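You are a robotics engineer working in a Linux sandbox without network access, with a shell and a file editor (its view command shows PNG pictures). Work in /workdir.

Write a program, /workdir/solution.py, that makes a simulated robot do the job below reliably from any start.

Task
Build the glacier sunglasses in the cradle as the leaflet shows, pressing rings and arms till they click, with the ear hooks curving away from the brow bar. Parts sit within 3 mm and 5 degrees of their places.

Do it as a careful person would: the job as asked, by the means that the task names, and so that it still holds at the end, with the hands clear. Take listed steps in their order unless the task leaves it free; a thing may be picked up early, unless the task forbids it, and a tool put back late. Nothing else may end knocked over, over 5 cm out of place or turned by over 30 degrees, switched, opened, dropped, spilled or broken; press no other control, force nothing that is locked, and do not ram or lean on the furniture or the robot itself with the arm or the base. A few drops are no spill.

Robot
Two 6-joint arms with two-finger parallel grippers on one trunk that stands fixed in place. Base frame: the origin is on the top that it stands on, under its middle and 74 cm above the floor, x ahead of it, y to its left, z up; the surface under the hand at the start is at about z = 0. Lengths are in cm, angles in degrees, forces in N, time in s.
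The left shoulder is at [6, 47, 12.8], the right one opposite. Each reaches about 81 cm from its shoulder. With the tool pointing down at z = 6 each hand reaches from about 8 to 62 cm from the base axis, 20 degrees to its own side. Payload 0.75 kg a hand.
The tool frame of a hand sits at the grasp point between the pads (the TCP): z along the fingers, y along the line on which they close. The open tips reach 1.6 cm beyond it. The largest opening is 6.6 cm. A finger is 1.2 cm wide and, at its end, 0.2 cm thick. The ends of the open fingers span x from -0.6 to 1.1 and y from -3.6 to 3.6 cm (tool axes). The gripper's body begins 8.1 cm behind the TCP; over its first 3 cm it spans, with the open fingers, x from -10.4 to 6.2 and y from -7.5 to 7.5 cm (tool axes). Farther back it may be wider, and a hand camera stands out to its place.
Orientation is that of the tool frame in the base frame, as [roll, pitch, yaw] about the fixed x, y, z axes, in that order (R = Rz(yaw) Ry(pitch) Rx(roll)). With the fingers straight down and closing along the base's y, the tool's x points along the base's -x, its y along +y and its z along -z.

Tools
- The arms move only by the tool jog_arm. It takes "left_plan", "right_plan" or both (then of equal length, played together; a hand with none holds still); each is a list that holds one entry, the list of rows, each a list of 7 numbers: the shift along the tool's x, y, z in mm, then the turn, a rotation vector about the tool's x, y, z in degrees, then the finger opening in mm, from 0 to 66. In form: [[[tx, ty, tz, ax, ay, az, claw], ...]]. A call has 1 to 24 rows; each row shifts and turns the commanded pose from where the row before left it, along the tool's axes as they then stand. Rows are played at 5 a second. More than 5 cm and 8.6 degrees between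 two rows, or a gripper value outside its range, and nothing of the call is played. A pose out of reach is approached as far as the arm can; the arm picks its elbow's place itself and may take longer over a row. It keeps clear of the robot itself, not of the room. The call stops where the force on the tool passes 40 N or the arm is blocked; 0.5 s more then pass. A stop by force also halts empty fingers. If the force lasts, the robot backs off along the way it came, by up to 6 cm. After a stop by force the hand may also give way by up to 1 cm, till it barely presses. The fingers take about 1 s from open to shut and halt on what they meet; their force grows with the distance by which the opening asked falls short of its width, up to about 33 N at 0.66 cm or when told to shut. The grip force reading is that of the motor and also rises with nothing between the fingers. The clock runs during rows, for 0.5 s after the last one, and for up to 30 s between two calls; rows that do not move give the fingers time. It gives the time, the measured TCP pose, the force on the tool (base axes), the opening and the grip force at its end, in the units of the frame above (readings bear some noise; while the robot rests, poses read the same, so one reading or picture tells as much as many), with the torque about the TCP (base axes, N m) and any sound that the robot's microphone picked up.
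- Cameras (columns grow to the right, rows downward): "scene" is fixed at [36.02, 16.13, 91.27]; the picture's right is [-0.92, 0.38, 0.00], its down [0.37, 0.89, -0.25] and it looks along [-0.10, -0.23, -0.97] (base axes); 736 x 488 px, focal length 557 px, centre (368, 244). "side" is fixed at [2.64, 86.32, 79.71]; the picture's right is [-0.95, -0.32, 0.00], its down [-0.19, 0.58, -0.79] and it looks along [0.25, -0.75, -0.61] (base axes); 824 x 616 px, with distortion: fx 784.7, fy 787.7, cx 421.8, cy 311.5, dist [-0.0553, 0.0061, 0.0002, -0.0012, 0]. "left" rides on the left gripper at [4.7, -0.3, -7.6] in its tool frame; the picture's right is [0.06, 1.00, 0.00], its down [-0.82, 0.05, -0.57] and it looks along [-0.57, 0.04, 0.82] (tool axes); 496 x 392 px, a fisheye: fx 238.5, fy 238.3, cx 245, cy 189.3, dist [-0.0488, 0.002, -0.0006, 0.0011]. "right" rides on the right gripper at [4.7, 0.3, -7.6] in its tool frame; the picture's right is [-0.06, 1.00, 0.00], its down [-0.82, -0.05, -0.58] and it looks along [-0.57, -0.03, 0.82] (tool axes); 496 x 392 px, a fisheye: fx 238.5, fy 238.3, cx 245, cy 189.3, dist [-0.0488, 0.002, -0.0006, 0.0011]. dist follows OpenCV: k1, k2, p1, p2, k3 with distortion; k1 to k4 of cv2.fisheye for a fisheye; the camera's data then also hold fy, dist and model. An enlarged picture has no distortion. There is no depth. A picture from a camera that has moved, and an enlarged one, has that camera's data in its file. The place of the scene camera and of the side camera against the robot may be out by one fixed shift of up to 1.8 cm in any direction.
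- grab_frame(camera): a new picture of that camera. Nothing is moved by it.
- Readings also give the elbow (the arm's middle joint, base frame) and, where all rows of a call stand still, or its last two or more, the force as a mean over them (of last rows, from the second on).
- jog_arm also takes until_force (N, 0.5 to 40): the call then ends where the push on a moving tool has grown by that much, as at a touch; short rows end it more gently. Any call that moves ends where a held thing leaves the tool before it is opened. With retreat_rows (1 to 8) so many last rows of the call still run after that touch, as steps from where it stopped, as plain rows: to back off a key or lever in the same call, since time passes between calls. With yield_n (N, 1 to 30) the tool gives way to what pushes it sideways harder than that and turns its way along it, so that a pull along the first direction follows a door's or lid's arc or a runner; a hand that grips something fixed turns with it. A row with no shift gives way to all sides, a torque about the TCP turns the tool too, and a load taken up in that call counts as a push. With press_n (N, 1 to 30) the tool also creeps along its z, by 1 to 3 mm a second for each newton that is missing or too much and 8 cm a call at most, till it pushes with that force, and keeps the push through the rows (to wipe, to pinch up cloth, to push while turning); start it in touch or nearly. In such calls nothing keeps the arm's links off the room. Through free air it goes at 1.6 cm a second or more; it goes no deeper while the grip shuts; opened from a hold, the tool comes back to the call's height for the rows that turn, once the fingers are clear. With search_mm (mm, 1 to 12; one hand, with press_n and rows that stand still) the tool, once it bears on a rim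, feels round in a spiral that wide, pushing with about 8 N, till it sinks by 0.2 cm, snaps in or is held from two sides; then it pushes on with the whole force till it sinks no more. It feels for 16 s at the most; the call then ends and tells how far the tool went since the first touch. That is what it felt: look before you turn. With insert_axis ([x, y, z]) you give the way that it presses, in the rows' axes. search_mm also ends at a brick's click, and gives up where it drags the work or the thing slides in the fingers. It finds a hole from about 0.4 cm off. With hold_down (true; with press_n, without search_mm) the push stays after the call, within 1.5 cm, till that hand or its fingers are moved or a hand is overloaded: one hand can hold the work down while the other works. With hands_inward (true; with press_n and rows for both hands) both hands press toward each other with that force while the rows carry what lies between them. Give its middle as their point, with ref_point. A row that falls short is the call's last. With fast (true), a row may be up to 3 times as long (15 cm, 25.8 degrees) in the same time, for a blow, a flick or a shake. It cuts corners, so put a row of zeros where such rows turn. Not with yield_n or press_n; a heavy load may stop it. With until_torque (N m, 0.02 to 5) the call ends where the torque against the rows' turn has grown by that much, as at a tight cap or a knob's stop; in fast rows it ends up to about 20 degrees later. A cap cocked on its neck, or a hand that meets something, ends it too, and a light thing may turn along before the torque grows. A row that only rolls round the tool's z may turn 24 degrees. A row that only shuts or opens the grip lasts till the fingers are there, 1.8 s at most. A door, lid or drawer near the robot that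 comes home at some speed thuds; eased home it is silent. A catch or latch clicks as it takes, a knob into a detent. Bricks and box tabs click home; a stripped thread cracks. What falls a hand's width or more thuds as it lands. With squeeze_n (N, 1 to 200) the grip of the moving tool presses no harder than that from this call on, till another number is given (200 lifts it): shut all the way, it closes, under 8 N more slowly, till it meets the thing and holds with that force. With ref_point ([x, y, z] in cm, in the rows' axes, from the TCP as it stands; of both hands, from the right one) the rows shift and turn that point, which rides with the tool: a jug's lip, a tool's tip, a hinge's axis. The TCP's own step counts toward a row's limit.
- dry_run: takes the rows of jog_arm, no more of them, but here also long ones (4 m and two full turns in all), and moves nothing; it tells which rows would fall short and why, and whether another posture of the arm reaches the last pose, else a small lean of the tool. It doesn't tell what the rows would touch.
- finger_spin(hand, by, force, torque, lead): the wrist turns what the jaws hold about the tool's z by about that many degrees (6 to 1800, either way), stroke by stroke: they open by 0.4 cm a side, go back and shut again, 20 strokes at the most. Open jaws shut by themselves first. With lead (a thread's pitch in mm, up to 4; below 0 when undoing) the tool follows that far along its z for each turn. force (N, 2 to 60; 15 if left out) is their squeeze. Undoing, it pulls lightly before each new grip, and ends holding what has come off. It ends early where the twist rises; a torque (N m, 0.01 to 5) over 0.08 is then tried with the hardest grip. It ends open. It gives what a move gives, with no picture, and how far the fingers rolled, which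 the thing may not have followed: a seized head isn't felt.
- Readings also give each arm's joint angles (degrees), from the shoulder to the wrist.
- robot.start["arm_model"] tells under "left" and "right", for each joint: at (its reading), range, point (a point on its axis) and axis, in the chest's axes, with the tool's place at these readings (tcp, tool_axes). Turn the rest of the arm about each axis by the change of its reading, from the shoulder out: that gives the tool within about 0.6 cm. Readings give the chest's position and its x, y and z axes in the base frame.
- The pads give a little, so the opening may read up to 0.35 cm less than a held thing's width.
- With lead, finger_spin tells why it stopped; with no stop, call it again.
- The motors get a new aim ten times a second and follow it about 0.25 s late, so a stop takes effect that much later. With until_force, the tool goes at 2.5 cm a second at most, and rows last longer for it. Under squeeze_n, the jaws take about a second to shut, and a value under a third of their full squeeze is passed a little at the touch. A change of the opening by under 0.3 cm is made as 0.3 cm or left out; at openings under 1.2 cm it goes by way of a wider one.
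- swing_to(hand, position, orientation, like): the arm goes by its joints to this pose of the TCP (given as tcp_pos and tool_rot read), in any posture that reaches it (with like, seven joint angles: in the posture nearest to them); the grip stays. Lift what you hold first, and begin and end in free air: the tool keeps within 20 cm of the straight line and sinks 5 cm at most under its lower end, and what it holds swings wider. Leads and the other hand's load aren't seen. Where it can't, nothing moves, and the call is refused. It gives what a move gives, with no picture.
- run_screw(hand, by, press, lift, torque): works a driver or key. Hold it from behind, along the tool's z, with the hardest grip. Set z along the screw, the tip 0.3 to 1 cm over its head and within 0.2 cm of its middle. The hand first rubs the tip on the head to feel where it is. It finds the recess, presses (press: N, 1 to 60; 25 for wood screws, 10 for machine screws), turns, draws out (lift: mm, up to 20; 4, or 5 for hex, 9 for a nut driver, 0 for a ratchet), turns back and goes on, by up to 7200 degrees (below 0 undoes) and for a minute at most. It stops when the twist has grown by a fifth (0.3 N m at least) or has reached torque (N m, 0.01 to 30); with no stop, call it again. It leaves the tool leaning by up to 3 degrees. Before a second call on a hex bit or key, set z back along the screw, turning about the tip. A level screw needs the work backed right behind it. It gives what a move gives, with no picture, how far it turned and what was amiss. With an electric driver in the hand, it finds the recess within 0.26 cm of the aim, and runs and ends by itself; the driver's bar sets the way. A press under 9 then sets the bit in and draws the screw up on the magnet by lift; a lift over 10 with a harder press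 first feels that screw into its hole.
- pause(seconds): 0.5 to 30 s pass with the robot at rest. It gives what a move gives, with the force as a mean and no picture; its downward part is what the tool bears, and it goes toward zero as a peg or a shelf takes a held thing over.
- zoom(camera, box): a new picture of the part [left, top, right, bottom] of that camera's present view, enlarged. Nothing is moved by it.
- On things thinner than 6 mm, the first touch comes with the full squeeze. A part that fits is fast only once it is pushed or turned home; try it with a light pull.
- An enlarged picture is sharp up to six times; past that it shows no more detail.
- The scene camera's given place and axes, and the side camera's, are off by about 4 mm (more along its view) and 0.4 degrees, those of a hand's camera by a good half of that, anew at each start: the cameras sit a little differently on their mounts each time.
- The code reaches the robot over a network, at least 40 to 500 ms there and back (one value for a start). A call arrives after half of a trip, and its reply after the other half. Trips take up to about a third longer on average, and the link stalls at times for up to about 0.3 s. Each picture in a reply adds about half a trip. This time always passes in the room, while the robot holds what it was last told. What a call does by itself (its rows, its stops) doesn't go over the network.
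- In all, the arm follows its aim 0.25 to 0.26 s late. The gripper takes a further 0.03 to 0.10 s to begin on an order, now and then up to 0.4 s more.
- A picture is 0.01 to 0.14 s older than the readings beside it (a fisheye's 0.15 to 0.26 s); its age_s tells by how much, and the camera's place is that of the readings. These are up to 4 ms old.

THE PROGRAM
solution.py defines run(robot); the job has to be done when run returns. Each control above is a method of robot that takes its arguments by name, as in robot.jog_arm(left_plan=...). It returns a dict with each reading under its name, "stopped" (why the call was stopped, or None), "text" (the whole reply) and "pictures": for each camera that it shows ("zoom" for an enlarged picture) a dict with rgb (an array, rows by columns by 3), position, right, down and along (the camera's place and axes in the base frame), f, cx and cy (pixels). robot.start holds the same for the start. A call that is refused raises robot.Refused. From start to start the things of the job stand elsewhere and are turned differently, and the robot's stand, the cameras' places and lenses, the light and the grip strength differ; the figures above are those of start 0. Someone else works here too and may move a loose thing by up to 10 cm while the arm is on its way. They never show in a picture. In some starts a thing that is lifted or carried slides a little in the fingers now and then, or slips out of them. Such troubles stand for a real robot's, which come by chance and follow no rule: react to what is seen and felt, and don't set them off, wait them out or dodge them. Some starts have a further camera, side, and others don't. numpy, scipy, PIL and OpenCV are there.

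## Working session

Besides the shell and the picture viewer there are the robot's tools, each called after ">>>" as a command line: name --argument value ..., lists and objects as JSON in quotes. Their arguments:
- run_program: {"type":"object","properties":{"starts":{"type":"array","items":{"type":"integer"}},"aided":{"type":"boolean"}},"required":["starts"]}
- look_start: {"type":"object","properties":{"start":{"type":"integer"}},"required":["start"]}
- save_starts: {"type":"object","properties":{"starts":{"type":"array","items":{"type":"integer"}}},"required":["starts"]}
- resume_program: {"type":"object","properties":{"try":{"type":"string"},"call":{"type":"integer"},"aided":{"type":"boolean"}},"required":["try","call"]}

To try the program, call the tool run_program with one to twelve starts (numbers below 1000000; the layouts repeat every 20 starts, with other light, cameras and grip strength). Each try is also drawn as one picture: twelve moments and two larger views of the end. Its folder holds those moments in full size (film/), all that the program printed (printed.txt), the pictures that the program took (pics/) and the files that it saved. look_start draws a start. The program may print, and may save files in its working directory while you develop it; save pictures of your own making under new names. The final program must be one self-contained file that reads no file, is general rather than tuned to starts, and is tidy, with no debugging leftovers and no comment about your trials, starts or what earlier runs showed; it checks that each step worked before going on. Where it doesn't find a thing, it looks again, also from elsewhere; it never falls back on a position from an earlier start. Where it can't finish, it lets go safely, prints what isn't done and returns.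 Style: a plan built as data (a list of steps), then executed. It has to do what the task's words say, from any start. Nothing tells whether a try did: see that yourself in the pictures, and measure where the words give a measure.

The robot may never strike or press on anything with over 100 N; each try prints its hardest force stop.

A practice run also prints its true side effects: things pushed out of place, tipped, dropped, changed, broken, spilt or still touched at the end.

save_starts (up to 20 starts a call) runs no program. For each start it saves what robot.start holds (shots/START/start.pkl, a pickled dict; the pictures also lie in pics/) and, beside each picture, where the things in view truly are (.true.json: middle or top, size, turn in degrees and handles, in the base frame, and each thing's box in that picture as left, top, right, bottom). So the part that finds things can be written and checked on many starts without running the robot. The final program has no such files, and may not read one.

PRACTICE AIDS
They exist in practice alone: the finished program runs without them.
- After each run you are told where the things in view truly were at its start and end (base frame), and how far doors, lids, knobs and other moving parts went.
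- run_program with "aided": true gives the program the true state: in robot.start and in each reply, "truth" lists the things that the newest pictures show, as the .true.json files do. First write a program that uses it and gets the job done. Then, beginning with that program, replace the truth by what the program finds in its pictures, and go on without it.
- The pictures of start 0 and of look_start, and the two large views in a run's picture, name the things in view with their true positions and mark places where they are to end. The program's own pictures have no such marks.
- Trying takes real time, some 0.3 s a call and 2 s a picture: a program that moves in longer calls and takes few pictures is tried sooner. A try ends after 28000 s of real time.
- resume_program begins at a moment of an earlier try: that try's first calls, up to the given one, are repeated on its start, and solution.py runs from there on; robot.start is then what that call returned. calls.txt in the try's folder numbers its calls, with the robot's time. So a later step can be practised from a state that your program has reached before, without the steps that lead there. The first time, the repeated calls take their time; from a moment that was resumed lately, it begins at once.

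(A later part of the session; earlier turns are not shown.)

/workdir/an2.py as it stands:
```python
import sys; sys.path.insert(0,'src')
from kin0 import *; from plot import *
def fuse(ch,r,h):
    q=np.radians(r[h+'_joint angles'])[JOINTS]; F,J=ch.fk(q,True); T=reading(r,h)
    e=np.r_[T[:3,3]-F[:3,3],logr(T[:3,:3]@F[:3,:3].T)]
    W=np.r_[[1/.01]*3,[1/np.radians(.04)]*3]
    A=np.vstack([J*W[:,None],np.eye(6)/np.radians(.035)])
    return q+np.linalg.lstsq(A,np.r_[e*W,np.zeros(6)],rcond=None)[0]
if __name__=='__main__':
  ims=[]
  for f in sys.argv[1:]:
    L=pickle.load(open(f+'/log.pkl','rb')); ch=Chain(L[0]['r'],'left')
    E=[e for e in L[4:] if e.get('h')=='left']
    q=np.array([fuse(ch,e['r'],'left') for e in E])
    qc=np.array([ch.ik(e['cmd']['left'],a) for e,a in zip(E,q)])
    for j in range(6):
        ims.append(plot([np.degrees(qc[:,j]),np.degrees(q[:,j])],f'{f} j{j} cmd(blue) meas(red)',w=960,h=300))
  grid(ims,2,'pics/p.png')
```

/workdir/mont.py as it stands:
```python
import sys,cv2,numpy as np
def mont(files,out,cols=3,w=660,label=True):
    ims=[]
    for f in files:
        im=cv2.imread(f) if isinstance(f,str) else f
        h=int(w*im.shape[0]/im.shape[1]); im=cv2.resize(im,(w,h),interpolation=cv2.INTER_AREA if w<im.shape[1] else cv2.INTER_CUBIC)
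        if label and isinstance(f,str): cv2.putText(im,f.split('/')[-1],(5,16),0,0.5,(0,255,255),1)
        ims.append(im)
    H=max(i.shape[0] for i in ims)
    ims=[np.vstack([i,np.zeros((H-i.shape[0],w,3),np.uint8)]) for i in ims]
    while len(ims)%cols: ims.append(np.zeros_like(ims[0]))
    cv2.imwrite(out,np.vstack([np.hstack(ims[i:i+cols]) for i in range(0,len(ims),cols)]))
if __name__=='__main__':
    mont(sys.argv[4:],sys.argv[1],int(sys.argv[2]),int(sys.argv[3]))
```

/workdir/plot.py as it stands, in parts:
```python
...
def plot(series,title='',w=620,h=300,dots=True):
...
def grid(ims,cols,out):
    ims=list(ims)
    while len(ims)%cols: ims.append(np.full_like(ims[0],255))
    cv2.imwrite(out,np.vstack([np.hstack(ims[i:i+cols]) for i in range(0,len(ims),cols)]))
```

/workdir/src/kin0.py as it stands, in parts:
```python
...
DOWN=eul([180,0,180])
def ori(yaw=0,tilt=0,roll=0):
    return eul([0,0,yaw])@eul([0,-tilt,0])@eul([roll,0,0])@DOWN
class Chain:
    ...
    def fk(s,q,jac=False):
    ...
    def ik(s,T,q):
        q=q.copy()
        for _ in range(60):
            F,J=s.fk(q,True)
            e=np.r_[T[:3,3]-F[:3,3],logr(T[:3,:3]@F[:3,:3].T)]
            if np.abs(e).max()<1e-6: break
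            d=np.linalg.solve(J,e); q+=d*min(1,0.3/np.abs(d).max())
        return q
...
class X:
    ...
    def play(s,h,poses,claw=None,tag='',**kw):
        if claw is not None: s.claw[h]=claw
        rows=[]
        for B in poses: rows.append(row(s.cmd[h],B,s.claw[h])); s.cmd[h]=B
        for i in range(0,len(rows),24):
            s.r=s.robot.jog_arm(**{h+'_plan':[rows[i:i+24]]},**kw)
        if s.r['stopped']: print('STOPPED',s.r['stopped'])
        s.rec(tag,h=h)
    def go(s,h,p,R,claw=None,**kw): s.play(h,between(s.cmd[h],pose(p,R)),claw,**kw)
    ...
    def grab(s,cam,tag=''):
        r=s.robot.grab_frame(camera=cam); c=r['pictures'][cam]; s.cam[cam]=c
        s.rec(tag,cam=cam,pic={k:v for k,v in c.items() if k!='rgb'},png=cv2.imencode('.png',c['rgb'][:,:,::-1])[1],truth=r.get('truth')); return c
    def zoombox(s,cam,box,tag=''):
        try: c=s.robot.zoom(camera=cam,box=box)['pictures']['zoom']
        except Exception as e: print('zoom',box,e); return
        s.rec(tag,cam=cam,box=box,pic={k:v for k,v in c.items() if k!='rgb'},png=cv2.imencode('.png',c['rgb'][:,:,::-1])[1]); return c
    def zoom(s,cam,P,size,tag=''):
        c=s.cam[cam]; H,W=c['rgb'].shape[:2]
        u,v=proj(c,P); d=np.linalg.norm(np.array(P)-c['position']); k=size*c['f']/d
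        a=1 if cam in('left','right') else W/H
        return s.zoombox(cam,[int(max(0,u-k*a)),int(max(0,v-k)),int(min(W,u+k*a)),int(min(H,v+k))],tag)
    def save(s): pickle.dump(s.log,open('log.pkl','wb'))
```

>>> run_program --starts '[12]' --aided true

```text
start 12: the program ran to its end; ended at 183 s after 183 calls; force stops 0; side effects: none; picture: runs/005_start12/film.png
truly, at the start (base frame, cm): glacier frame middle [41.5, 16.2, 2.1], turned -90.0 degrees; dark lens middle [31.0, 21.2, 1.9], turned -90.0 degrees; side shield middle [45.4, -9.5, 2.1], turned -128.0 degrees; ear hook middle [41.1, -20.3, 3.7], turned -90.0 degrees; dark lens middle [31.0, 12.2, 1.9], turned -90.0 degrees; side shield middle [39.8, -12.2, 2.1], turned -117.0 degrees; ear hook middle [41.1, -24.8, 3.7], turned -90.0 degrees; lens ring middle [31.0, -13.8, 1.9], turned -90.0 degrees; temple arm middle [42.7, 2.8, 6.4], turned -90.0 degrees; lens ring middle [31.0, -22.8, 1.9], turned -90.0 degrees; temple arm middle [42.7, -3.2, 6.4], turned -90.0 degrees; frame cradle middle [33.0, -0.3, 1.9], turned -90.0 degrees; small parts board middle [35.5, -0.3, 1.7], turned -90.0 degrees; glacier sunglasses leaflet middle [59.4, -4.4, 13.3], turned -92.0 degrees; orange cloth middle [35.6, -57.7, 2.0], its own corners [[30.0, -52.7, 0.1], [26.5, -59.2, 0.8], [45.3, -60.9, 0.1], [40.4, -48.5, 0.1]], 23% lying open
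truly, at the end (base frame, cm): glacier frame middle [41.5, 16.2, 2.1], turned -90.0 degrees; dark lens middle [31.0, 21.2, 1.9], turned -90.0 degrees; side shield middle [45.4, -9.5, 2.1], turned -128.0 degrees; ear hook middle [41.1, -20.3, 3.7], turned -90.0 degrees; dark lens middle [31.0, 12.2, 1.9], turned -90.0 degrees; side shield middle [39.8, -12.2, 2.1], turned -117.0 degrees; ear hook middle [41.1, -24.8, 3.7], turned -90.0 degrees; lens ring middle [31.0, -13.8, 1.9], turned -90.0 degrees; temple arm middle [42.7, 2.8, 6.4], turned -90.0 degrees; lens ring middle [31.0, -22.8, 1.9], turned -90.0 degrees; temple arm middle [42.7, -3.2, 6.4], turned -90.0 degrees; frame cradle middle [33.0, -0.3, 1.9], turned -90.0 degrees; small parts board middle [35.5, -0.3, 1.7], turned -90.0 degrees; glacier sunglasses leaflet middle [59.4, -4.4, 13.3], turned -92.0 degrees; orange cloth middle [35.6, -57.7, 2.0], its own corners [[30.0, -52.7, 0.1], [26.5, -59.2, 0.8], [45.3, -60.9, 0.1], [40.4, -48.5, 0.1]], 23% lying open
```

```bash
cd /workdir; python3 an2.py runs/005_start12
```

```text
(no output)
```

View /workdir/pics/p.png

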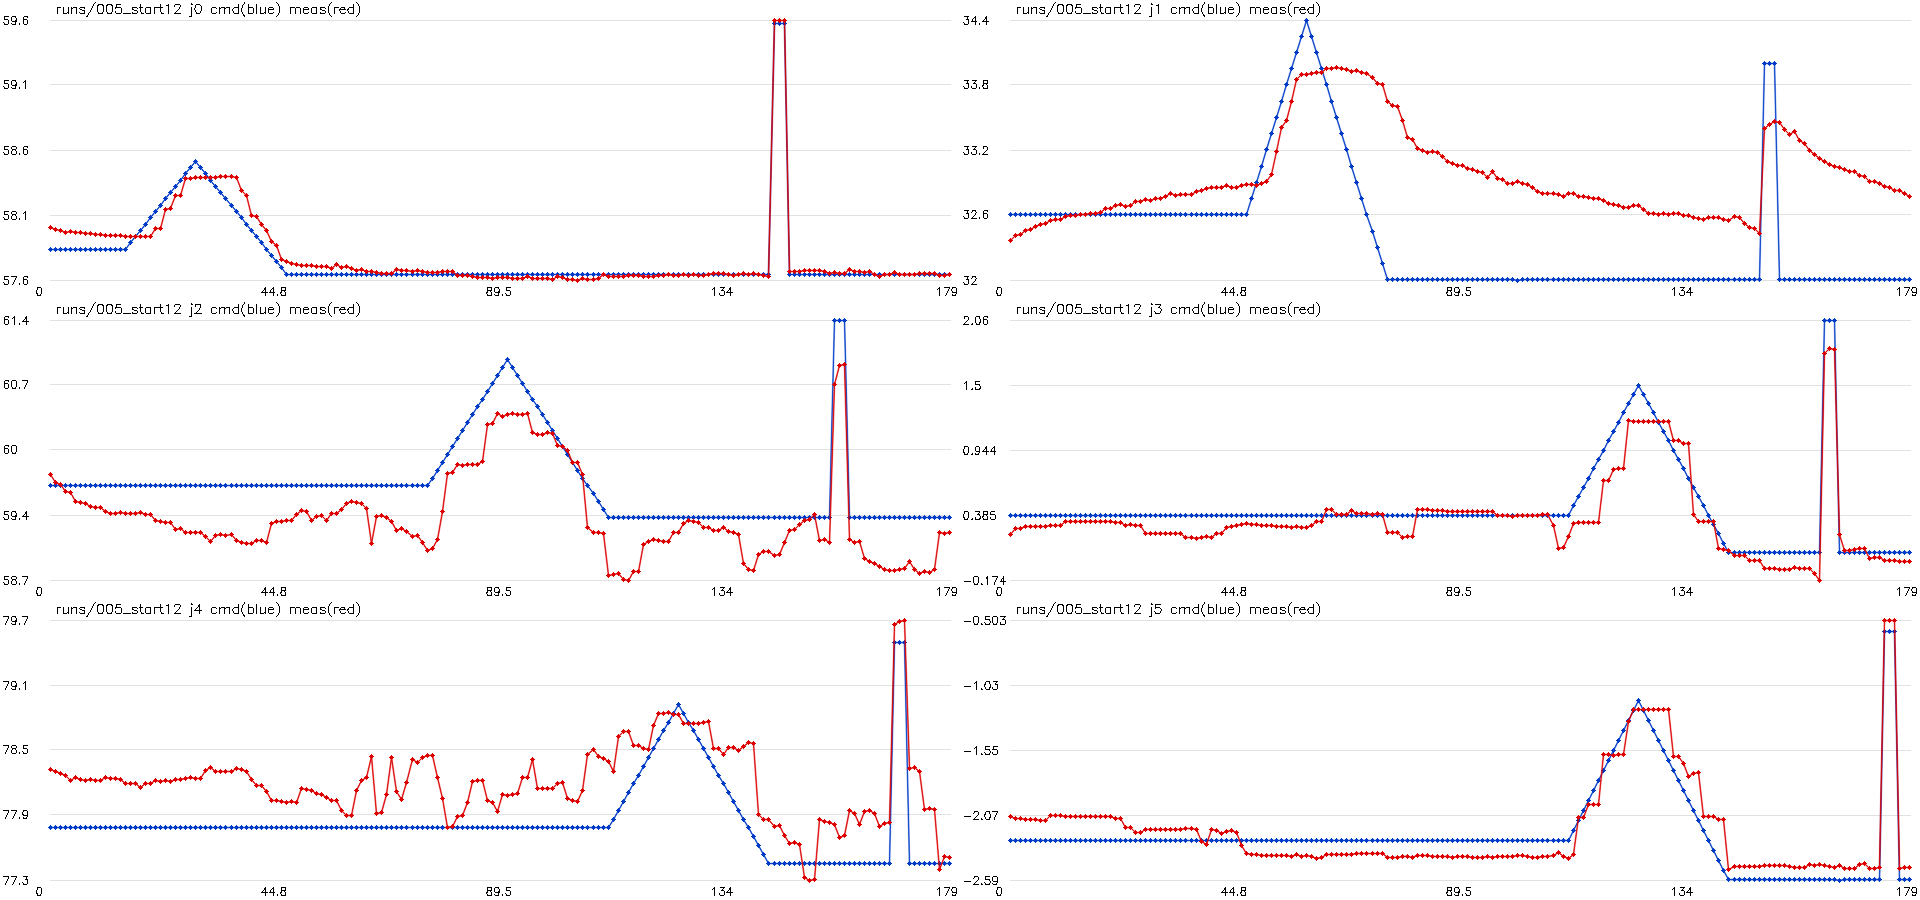

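```bash
cd /workdir; cat > an3.py <<'EOF'
from an2 import *
f='runs/005_start12'
L=pickle.load(open(f+'/log.pkl','rb')); ch=Chain(L[0]['r'],'left')
E=[e for e in L[4:] if e.get('h')=='left']
q=np.array([fuse(ch,e['r'],'left') for e in E])
qc=np.array([ch.ik(e['cmd']['left'],a) for e,a in zip(E,q)])
rad=np.array([29,-46.3,0]);rad/=np.linalg.norm(rad);tan=np.cross([0,0,1],rad)
B=np.array([rad,tan,[0,0,1]])
P=np.array([e['r']['left_tcp_pos'] for e in E])@B.T*10;C=np.array([e['cmd']['left'][:3,3] for e in E])@B.T*10
F=np.array([e['r']['left_ft_force'] for e in E]);M=np.array([e['r']['left_moment'] for e in E])
tau=np.array([ch.fk(a,True)[1].T@np.r_[f/100,m] for a,f,m in zip(q,F,M)])
ims=[plot(list((P-C).T),'err rad(blue) tan(red) z(green) mm',960,300),plot(list((F@B.T).T),'force rad tan z',960,300),plot(list((M@B.T).T),'moment',960,300)]
lag=np.degrees(qc-q)
for j in (0,1,2,3,4): ims.append(plot([lag[:,j],-tau[:,j]/np.std(tau[:,j])*np.std(lag[:,j])],f'j{j} lag, -tau scaled {np.std(tau[:,j])/np.std(lag[:,j]):.2f}',960,300))
grid(ims,2,'pics/p.png')
EOF
python3 an3.py
```

```text
(no output)
```

View /workdir/pics/p.png

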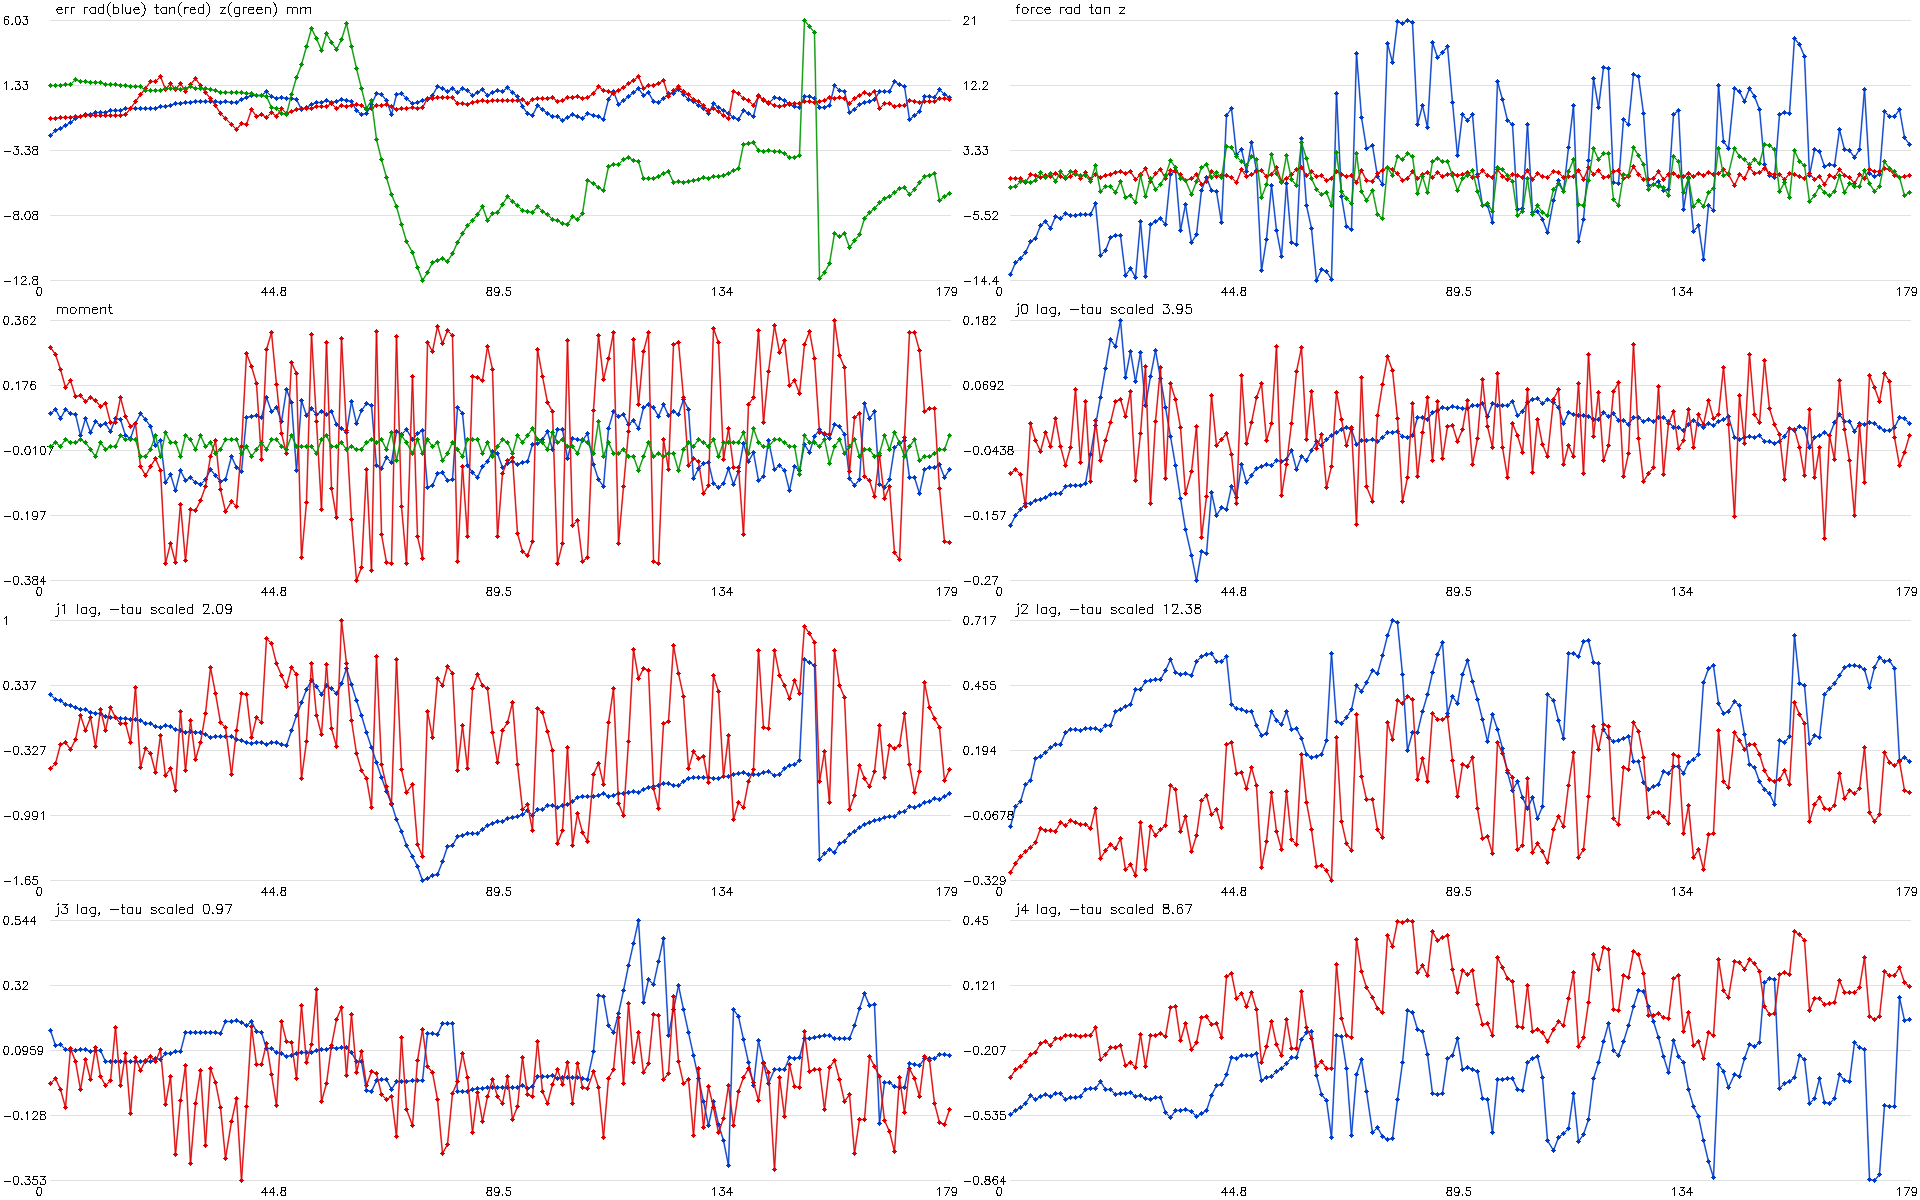

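```bash
cd /workdir
python3 - <<'EOF'
import cv2,numpy as np
a=cv2.imread('runs/002_start10/pics/015_zoom.png'); b=cv2.imread('runs/003_start10/pics/007_zoom.png')
a=cv2.resize(a[230:420,130:330],None,fx=4.5,fy=4.5,interpolation=cv2.INTER_CUBIC); b=cv2.resize(b[0:260,200:496],None,fx=3.3,fy=3.3,interpolation=cv2.INTER_CUBIC)
h=min(a.shape[0],b.shape[0]); cv2.imwrite('pics/m1.png',np.hstack([a[:h],b[:h]]))
EOF
```

```text
(no output)
```

View /workdir/pics/m1.png

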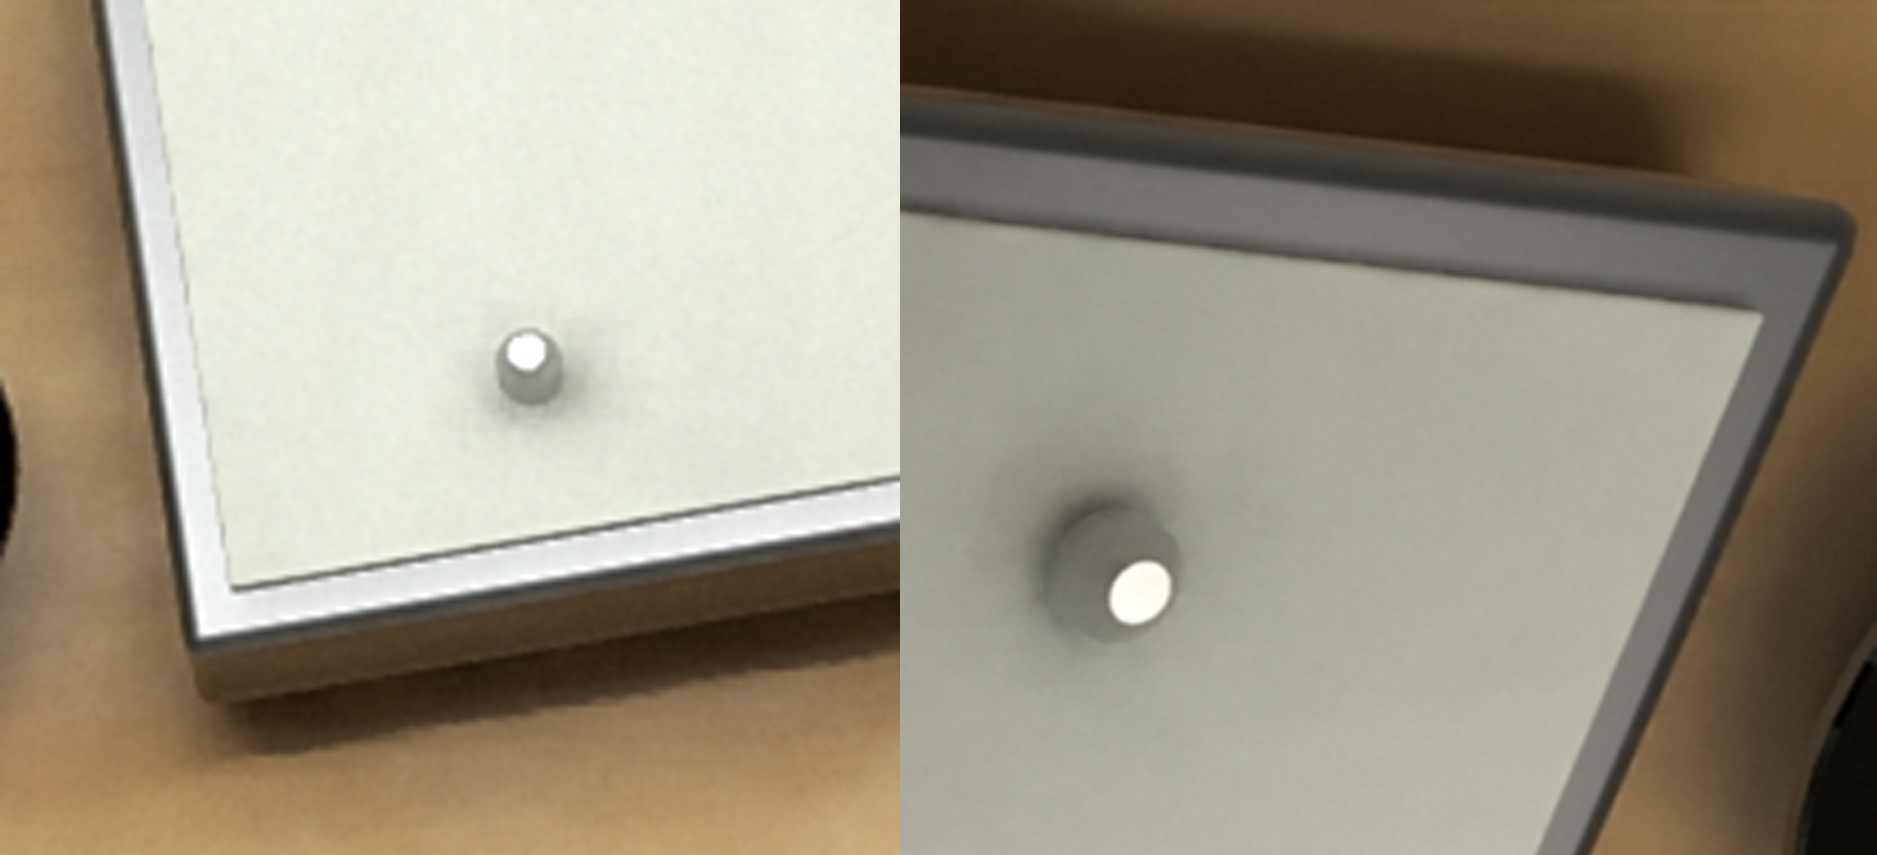

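```bash
cd /workdir; cat >> src/kin0.py <<'EOF'
CAM=np.array([4.7,0,-7.6])
def look_pose(cam,target,yaw=None):
    d=np.array(target,float)-cam
    if yaw is None: yaw=np.degrees(np.arctan2(d[1],d[0]))
    hor=d[0]*np.cos(np.radians(yaw))+d[1]*np.sin(np.radians(yaw))
    R=ori(yaw,np.degrees(np.arctan2(hor,-d[2]))-35)
    return np.array(cam)-R@CAM,R
EOF
cat src/kin0.py > solution.py; cat >> solution.py <<'EOF'
def run(robot):
    x=X(robot)
    y0=[t for t in robot.start['truth'] if t['name']=='frame cradle'][0]['centre'][1]
    o=np.array([33,y0,0])
    x.go('right',[25,-35,25],DOWN)
    def shot(h,tag,cam,zooms,yaw=None):
        p,R=look_pose(o+cam,o+zooms[0][0],yaw)
        up=x.cmd[h][:3,3].copy(); up[2]=max(up[2],19)
        x.go(h,up,x.cmd[h][:3,:3]); x.go(h,[p[0],p[1],max(19,p[2])],R); x.go(h,p,R)
        x.r=robot.pause(seconds=2)
        print(tag,p.round(1),x.r[h+'_tcp_pos'])
        x.grab(h,tag)
        for P,s in zooms: x.zoom(h,o+P,s,tag)
    h='left'
    shot(h,'cradle_top',(-6,3,21),[((0,0,2.6),11),((2.5,5,2.6),4.5),((-2.5,5,2.6),4.5)],-30)
    shot(h,'cradle_side',(-19,6,6),[((0,0,2.6),9),((-3,6,2.6),2.6),((-2,12.5,2),3.5)])
    shot(h,'frame_top',(6,17.5,17),[((8.5,16.5,2),9),((8.5,16.5,2),3.5)],-20)
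    shot(h,'frame_sock',(6.5,25,14),[((8.8,23.5,2.5),2.5),((8.5,19.8,2),4)],-60)
    shot(h,'frame_side',(-8,22,8),[((8.5,19,2),7),((8.8,23.3,2.2),2.5),((8.5,16.5,2),2.5),((-2,21.5,2),3)])
    shot(h,'frame_end',(6,38,7),[((8.5,21,2),5),((8.8,23.5,2.2),2)])
    shot(h,'lens_side',(-4,39,5.5),[((-2,21.5,2),4),((0,5,2.6),7)])
    shot(h,'arm_y',(6,19,12),[((9.7,3,7),7.5),((9.7,3,10.7),2.3),((9.7,3,2.5),2.5)])
    shot(h,'arm_x',(-5,5,12),[((9.7,3,7),7.5),((9.7,3,10.7),2.3),((9.7,3,2.5),2.5)])
    x.go(h,[25,30,25],ori(-20)); 
    h='right'
    shot(h,'ring_top',(-5,-20,15),[((-2,-18,2),8),((-2,-22.5,2),3.5)],30)
    shot(h,'ring_side',(-19,-22,5.5),[((-2,-18,2),8),((-2,-22.5,2),3.3)])
    shot(h,'hook_y',(6,-39,7),[((8.3,-24.5,3.5),3.5),((8,-20,3),9)])
    shot(h,'hook_x',(-6,-24,7),[((8.3,-24.5,3.5),3.5),((8,-20,3),9)])
    shot(h,'shield_x',(-6,-15,9),[((8.5,-15,2),3),((8,-13,3),9),((8.5,-10,2),3)])
    shot(h,'shield_top',(6,-16,16),[((8.5,-15,2),3.2),((7,-15,3),10),((8.5,-22,4),4)],40)
    shot(h,'shield_d',(-1,-25,9),[((8.5,-15,2),3),((8,-13,3),9)])
    x.go(h,[25,-30,25],ori(20))
    x.go('left',[20,20,20],ori(-90,50)); x.go(h,[20,-8,20],ori(90,50))
    for claw in (66,45,25,10,0):
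        for h in ('left','right'): x.play(h,[x.cmd[h]]*7,claw)
        for h in ('left','right'):
            x.grab(h,f'claw{claw}'); x.zoombox(h,[95,30,395,330],f'claw{claw}')
        x.zoom('left',(20,-8,20),5,f'claw{claw}')
    x.save()
EOF
cat > dump.py <<'EOF'
import sys,pickle,cv2,numpy as np
from mont import mont
def load(run):
    L=pickle.load(open(f'runs/{run}/log.pkl','rb'))
    return L,[e for e in L if 'png' in e]
def img(e): return cv2.imdecode(e['png'],1)
if __name__=='__main__':
    L,P=load(sys.argv[1]); cols=int(sys.argv[2]); w=int(sys.argv[3])
    ims=[]
    for i in eval(sys.argv[4]):
        im=img(P[i]); cv2.putText(im,f"{i} {P[i]['tag']}",(5,16),0,0.5,(0,255,255),1); ims.append(im)
    mont(ims,'pics/m1.png',cols,w)
EOF
```

```text
(no output)
```

>>> run_program --starts '[9]' --aided true

```text
start 9: the program ran to its end; ended at 176 s after 160 calls; force stops 0; side effects: none; picture: runs/006_start9/film.png
truly, at the start (base frame, cm): glacier frame middle [41.5, 21.2, 2.1], turned -90.0 degrees; dark lens middle [31.0, 26.2, 1.9], turned -90.0 degrees; side shield middle [41.5, -5.3, 2.1], turned -90.0 degrees; ear hook middle [41.1, -15.3, 3.7], turned -90.0 degrees; dark lens middle [31.0, 17.2, 1.9], turned -90.0 degrees; side shield middle [41.2, -2.5, 2.1], turned 98.0 degrees; ear hook middle [41.1, -19.8, 3.7], turned -90.0 degrees; lens ring middle [31.0, -8.8, 1.9], turned -90.0 degrees; temple arm middle [42.7, 7.8, 6.4], turned -90.0 degrees; lens ring middle [31.0, -17.8, 1.9], turned -90.0 degrees; temple arm middle [42.7, 1.8, 6.4], turned -90.0 degrees; frame cradle middle [33.0, 4.7, 1.9], turned -90.0 degrees; small parts board middle [35.5, 4.7, 1.7], turned -90.0 degrees; glacier sunglasses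 leaflet middle [59.0, 1.2, 13.3], turned -88.0 degrees; purple t-shirt middle [38.2, 63.3, 4.8], its own corners (two of the hem, then the upper outer ends) [[37.4, 72.7, 0.8], [40.1, 62.3, 0.6], [25.3, 71.4, 1.6], [44.2, 70.3, 0.5]], the middle of its top edge [35.0, 52.3, 0.9], 12% lying open
truly, at the end (base frame, cm): glacier frame middle [41.5, 21.2, 2.1], turned -90.0 degrees; dark lens middle [31.0, 26.2, 1.9], turned -90.0 degrees; side shield middle [41.5, -5.3, 2.1], turned -90.0 degrees; ear hook middle [41.2, -15.1, 3.7], turned -100.0 degrees; dark lens middle [31.0, 17.2, 1.9], turned -90.0 degrees; side shield middle [41.2, -2.5, 2.1], turned 98.0 degrees; ear hook middle [41.1, -19.8, 3.7], turned -90.0 degrees; lens ring middle [31.0, -8.8, 1.9], turned -90.0 degrees; temple arm middle [42.7, 7.8, 6.4], turned -90.0 degrees; lens ring middle [31.0, -17.8, 1.9], turned -90.0 degrees; temple arm middle [42.7, 1.8, 6.4], turned -90.0 degrees; frame cradle middle [33.0, 4.7, 1.9], turned -90.0 degrees; small parts board middle [35.5, 4.7, 1.7], turned -90.0 degrees; glacier sunglasses leaflet middle [59.0, 1.2, 13.3], turned -88.0 degrees
cradle_top [29.2  6.4 12.4] [29.38, 6.37, 12.47]
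cradle_side [22.3  8.1  4. ] [22.48, 7.99, 4.4]
frame_top [40.  21.8  8.1] [40.13, 21.75, 8.61]
frame_sock [40.2 28.5  5.2] [40.22, 28.42, 5.43]
frame_side [33.1 25.2  4.5] [33.33, 25.17, 5.05]
frame_end [40.2 34.4  4. ] [40.33, 34.24, 4.49]
lens_side [30.  35.1  3.3] [30.14, 35.06, 3.79]
arm_y [40.9 15.5  8.9] [40.95, 15.43, 9.28]
arm_x [36.2  8.6  8.7] [36.09, 8.64, 9.02]
ring_top [ 29.6 -14.4   6.3] [29.78, -14.31, 6.95]
ring_side [ 22.4 -15.3   3.2] [22.68, -15.33, 3.65]
hook_y [ 40.3 -25.8   4.4] [40.58, -25.47, 4.79]
hook_x [ 35.5 -19.6   4.4] [35.87, -19.52, 4.8]
shield_x [ 34.8 -10.3   4.7] [34.91, -10.18, 5.12]
shield_top [ 39.8 -10.6   7.1] [40.95, -9.91, 7.59]
shield_d [ 37.3 -14.7   4.5] [38.42, -13.5, 4.38]
```

```bash
cd /workdir; cat runs/006_start9/printed.txt; python3 -c "
from dump import *
L,P=load('006_start9'); print([(i,e['tag']) for i,e in enumerate(P) if 'box' not in e])"; python3 dump.py 006_start9 5 390 "[i for i in range(0,36) if 'box' in P[i]][:25]"
```

```text
cradle_top [29.2  6.4 12.4] [29.38, 6.37, 12.47]
cradle_side [22.3  8.1  4. ] [22.48, 7.99, 4.4]
frame_top [40.  21.8  8.1] [40.13, 21.75, 8.61]
frame_sock [40.2 28.5  5.2] [40.22, 28.42, 5.43]
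frame_side [33.1 25.2  4.5] [33.33, 25.17, 5.05]
frame_end [40.2 34.4  4. ] [40.33, 34.24, 4.49]
lens_side [30.  35.1  3.3] [30.14, 35.06, 3.79]
arm_y [40.9 15.5  8.9] [40.95, 15.43, 9.28]
arm_x [36.2  8.6  8.7] [36.09, 8.64, 9.02]
ring_top [ 29.6 -14.4   6.3] [29.78, -14.31, 6.95]
ring_side [ 22.4 -15.3   3.2] [22.68, -15.33, 3.65]
hook_y [ 40.3 -25.8   4.4] [40.58, -25.47, 4.79]
hook_x [ 35.5 -19.6   4.4] [35.87, -19.52, 4.8]
shield_x [ 34.8 -10.3   4.7] [34.91, -10.18, 5.12]
shield_top [ 39.8 -10.6   7.1] [40.95, -9.91, 7.59]
shield_d [ 37.3 -14.7   4.5] [38.42, -13.5, 4.38]
[(0, 'cradle_top'), (4, 'cradle_side'), (8, 'frame_top'), (11, 'frame_sock'), (14, 'frame_side'), (19, 'frame_end'), (22, 'lens_side'), (25, 'arm_y'), (29, 'arm_x'), (33, 'ring_top'), (36, 'ring_side'), (39, 'hook_y'), (42, 'hook_x'), (45, 'shield_x'), (49, 'shield_top'), (53, 'shield_d'), (56, 'claw66'), (58, 'claw66'), (61, 'claw45'), (63, 'claw45'), (66, 'claw25'), (68, 'claw25'), (71, 'claw10'), (73, 'claw10'), (76, 'claw0'), (78, 'claw0')]
```

View /workdir/pics/m1.png

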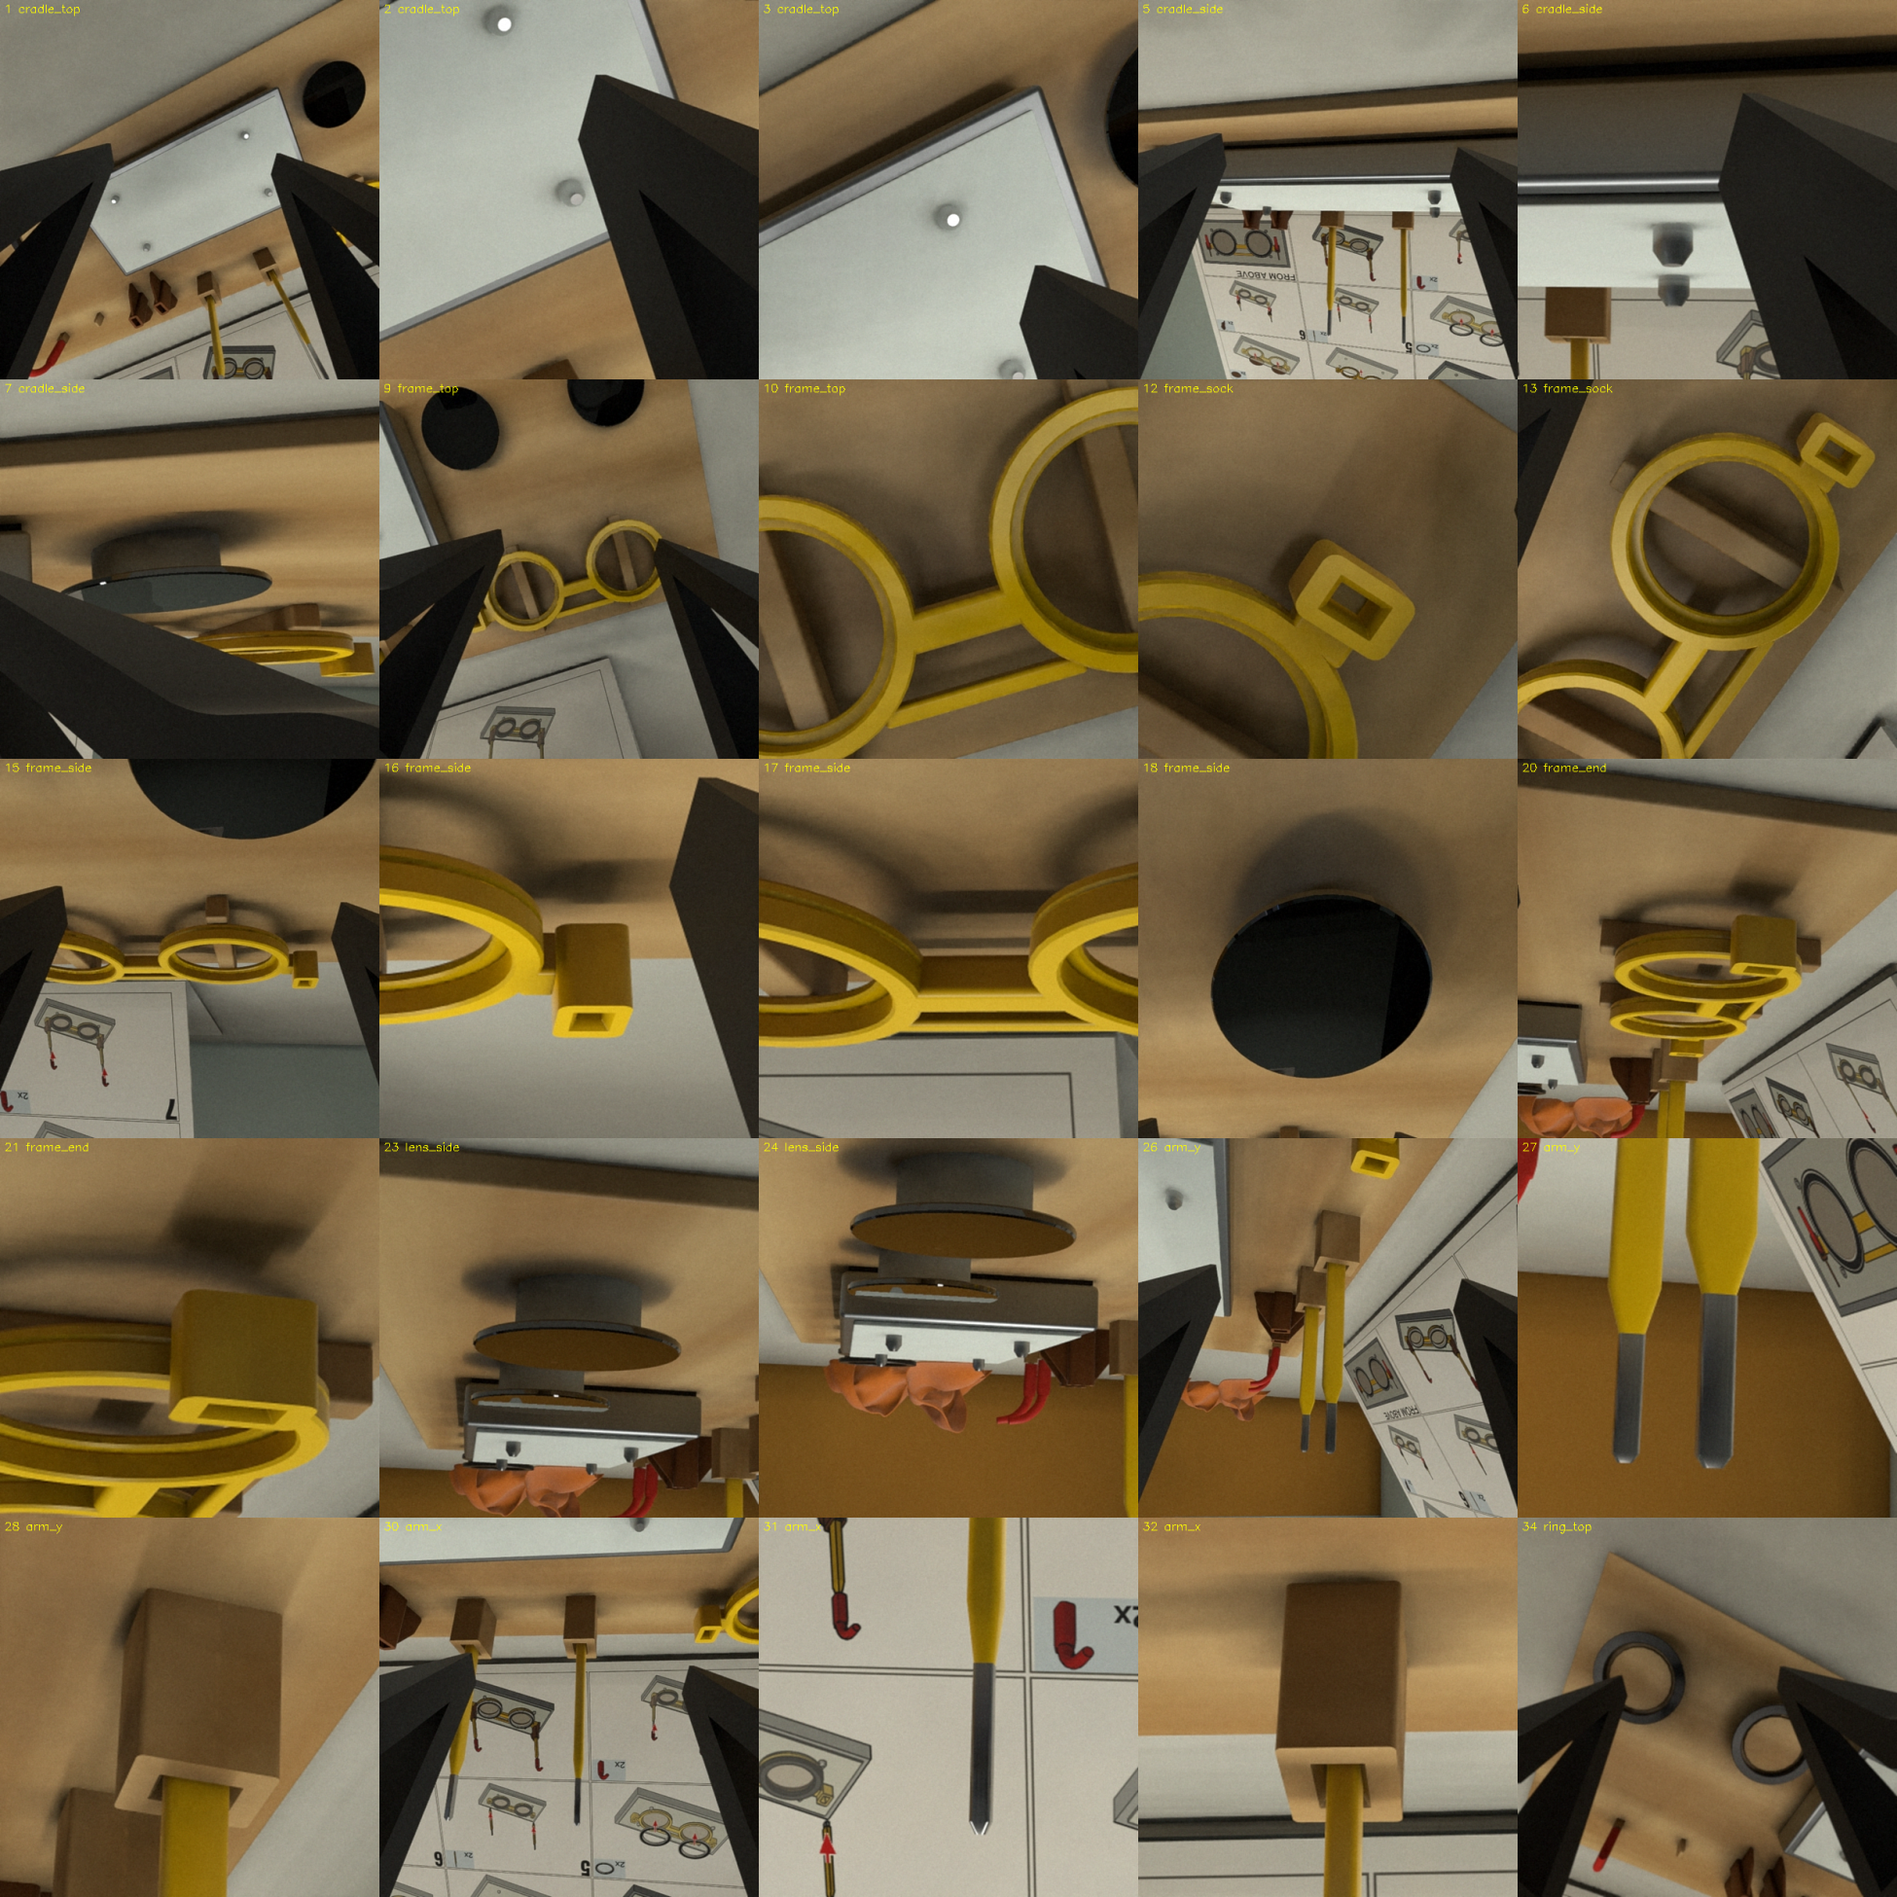

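```bash
cd /workdir; python3 dump.py 006_start9 4 480 "[35,38,40,43,46,48,50,54,57,62,72,60]"
```

```text
(no output)
```

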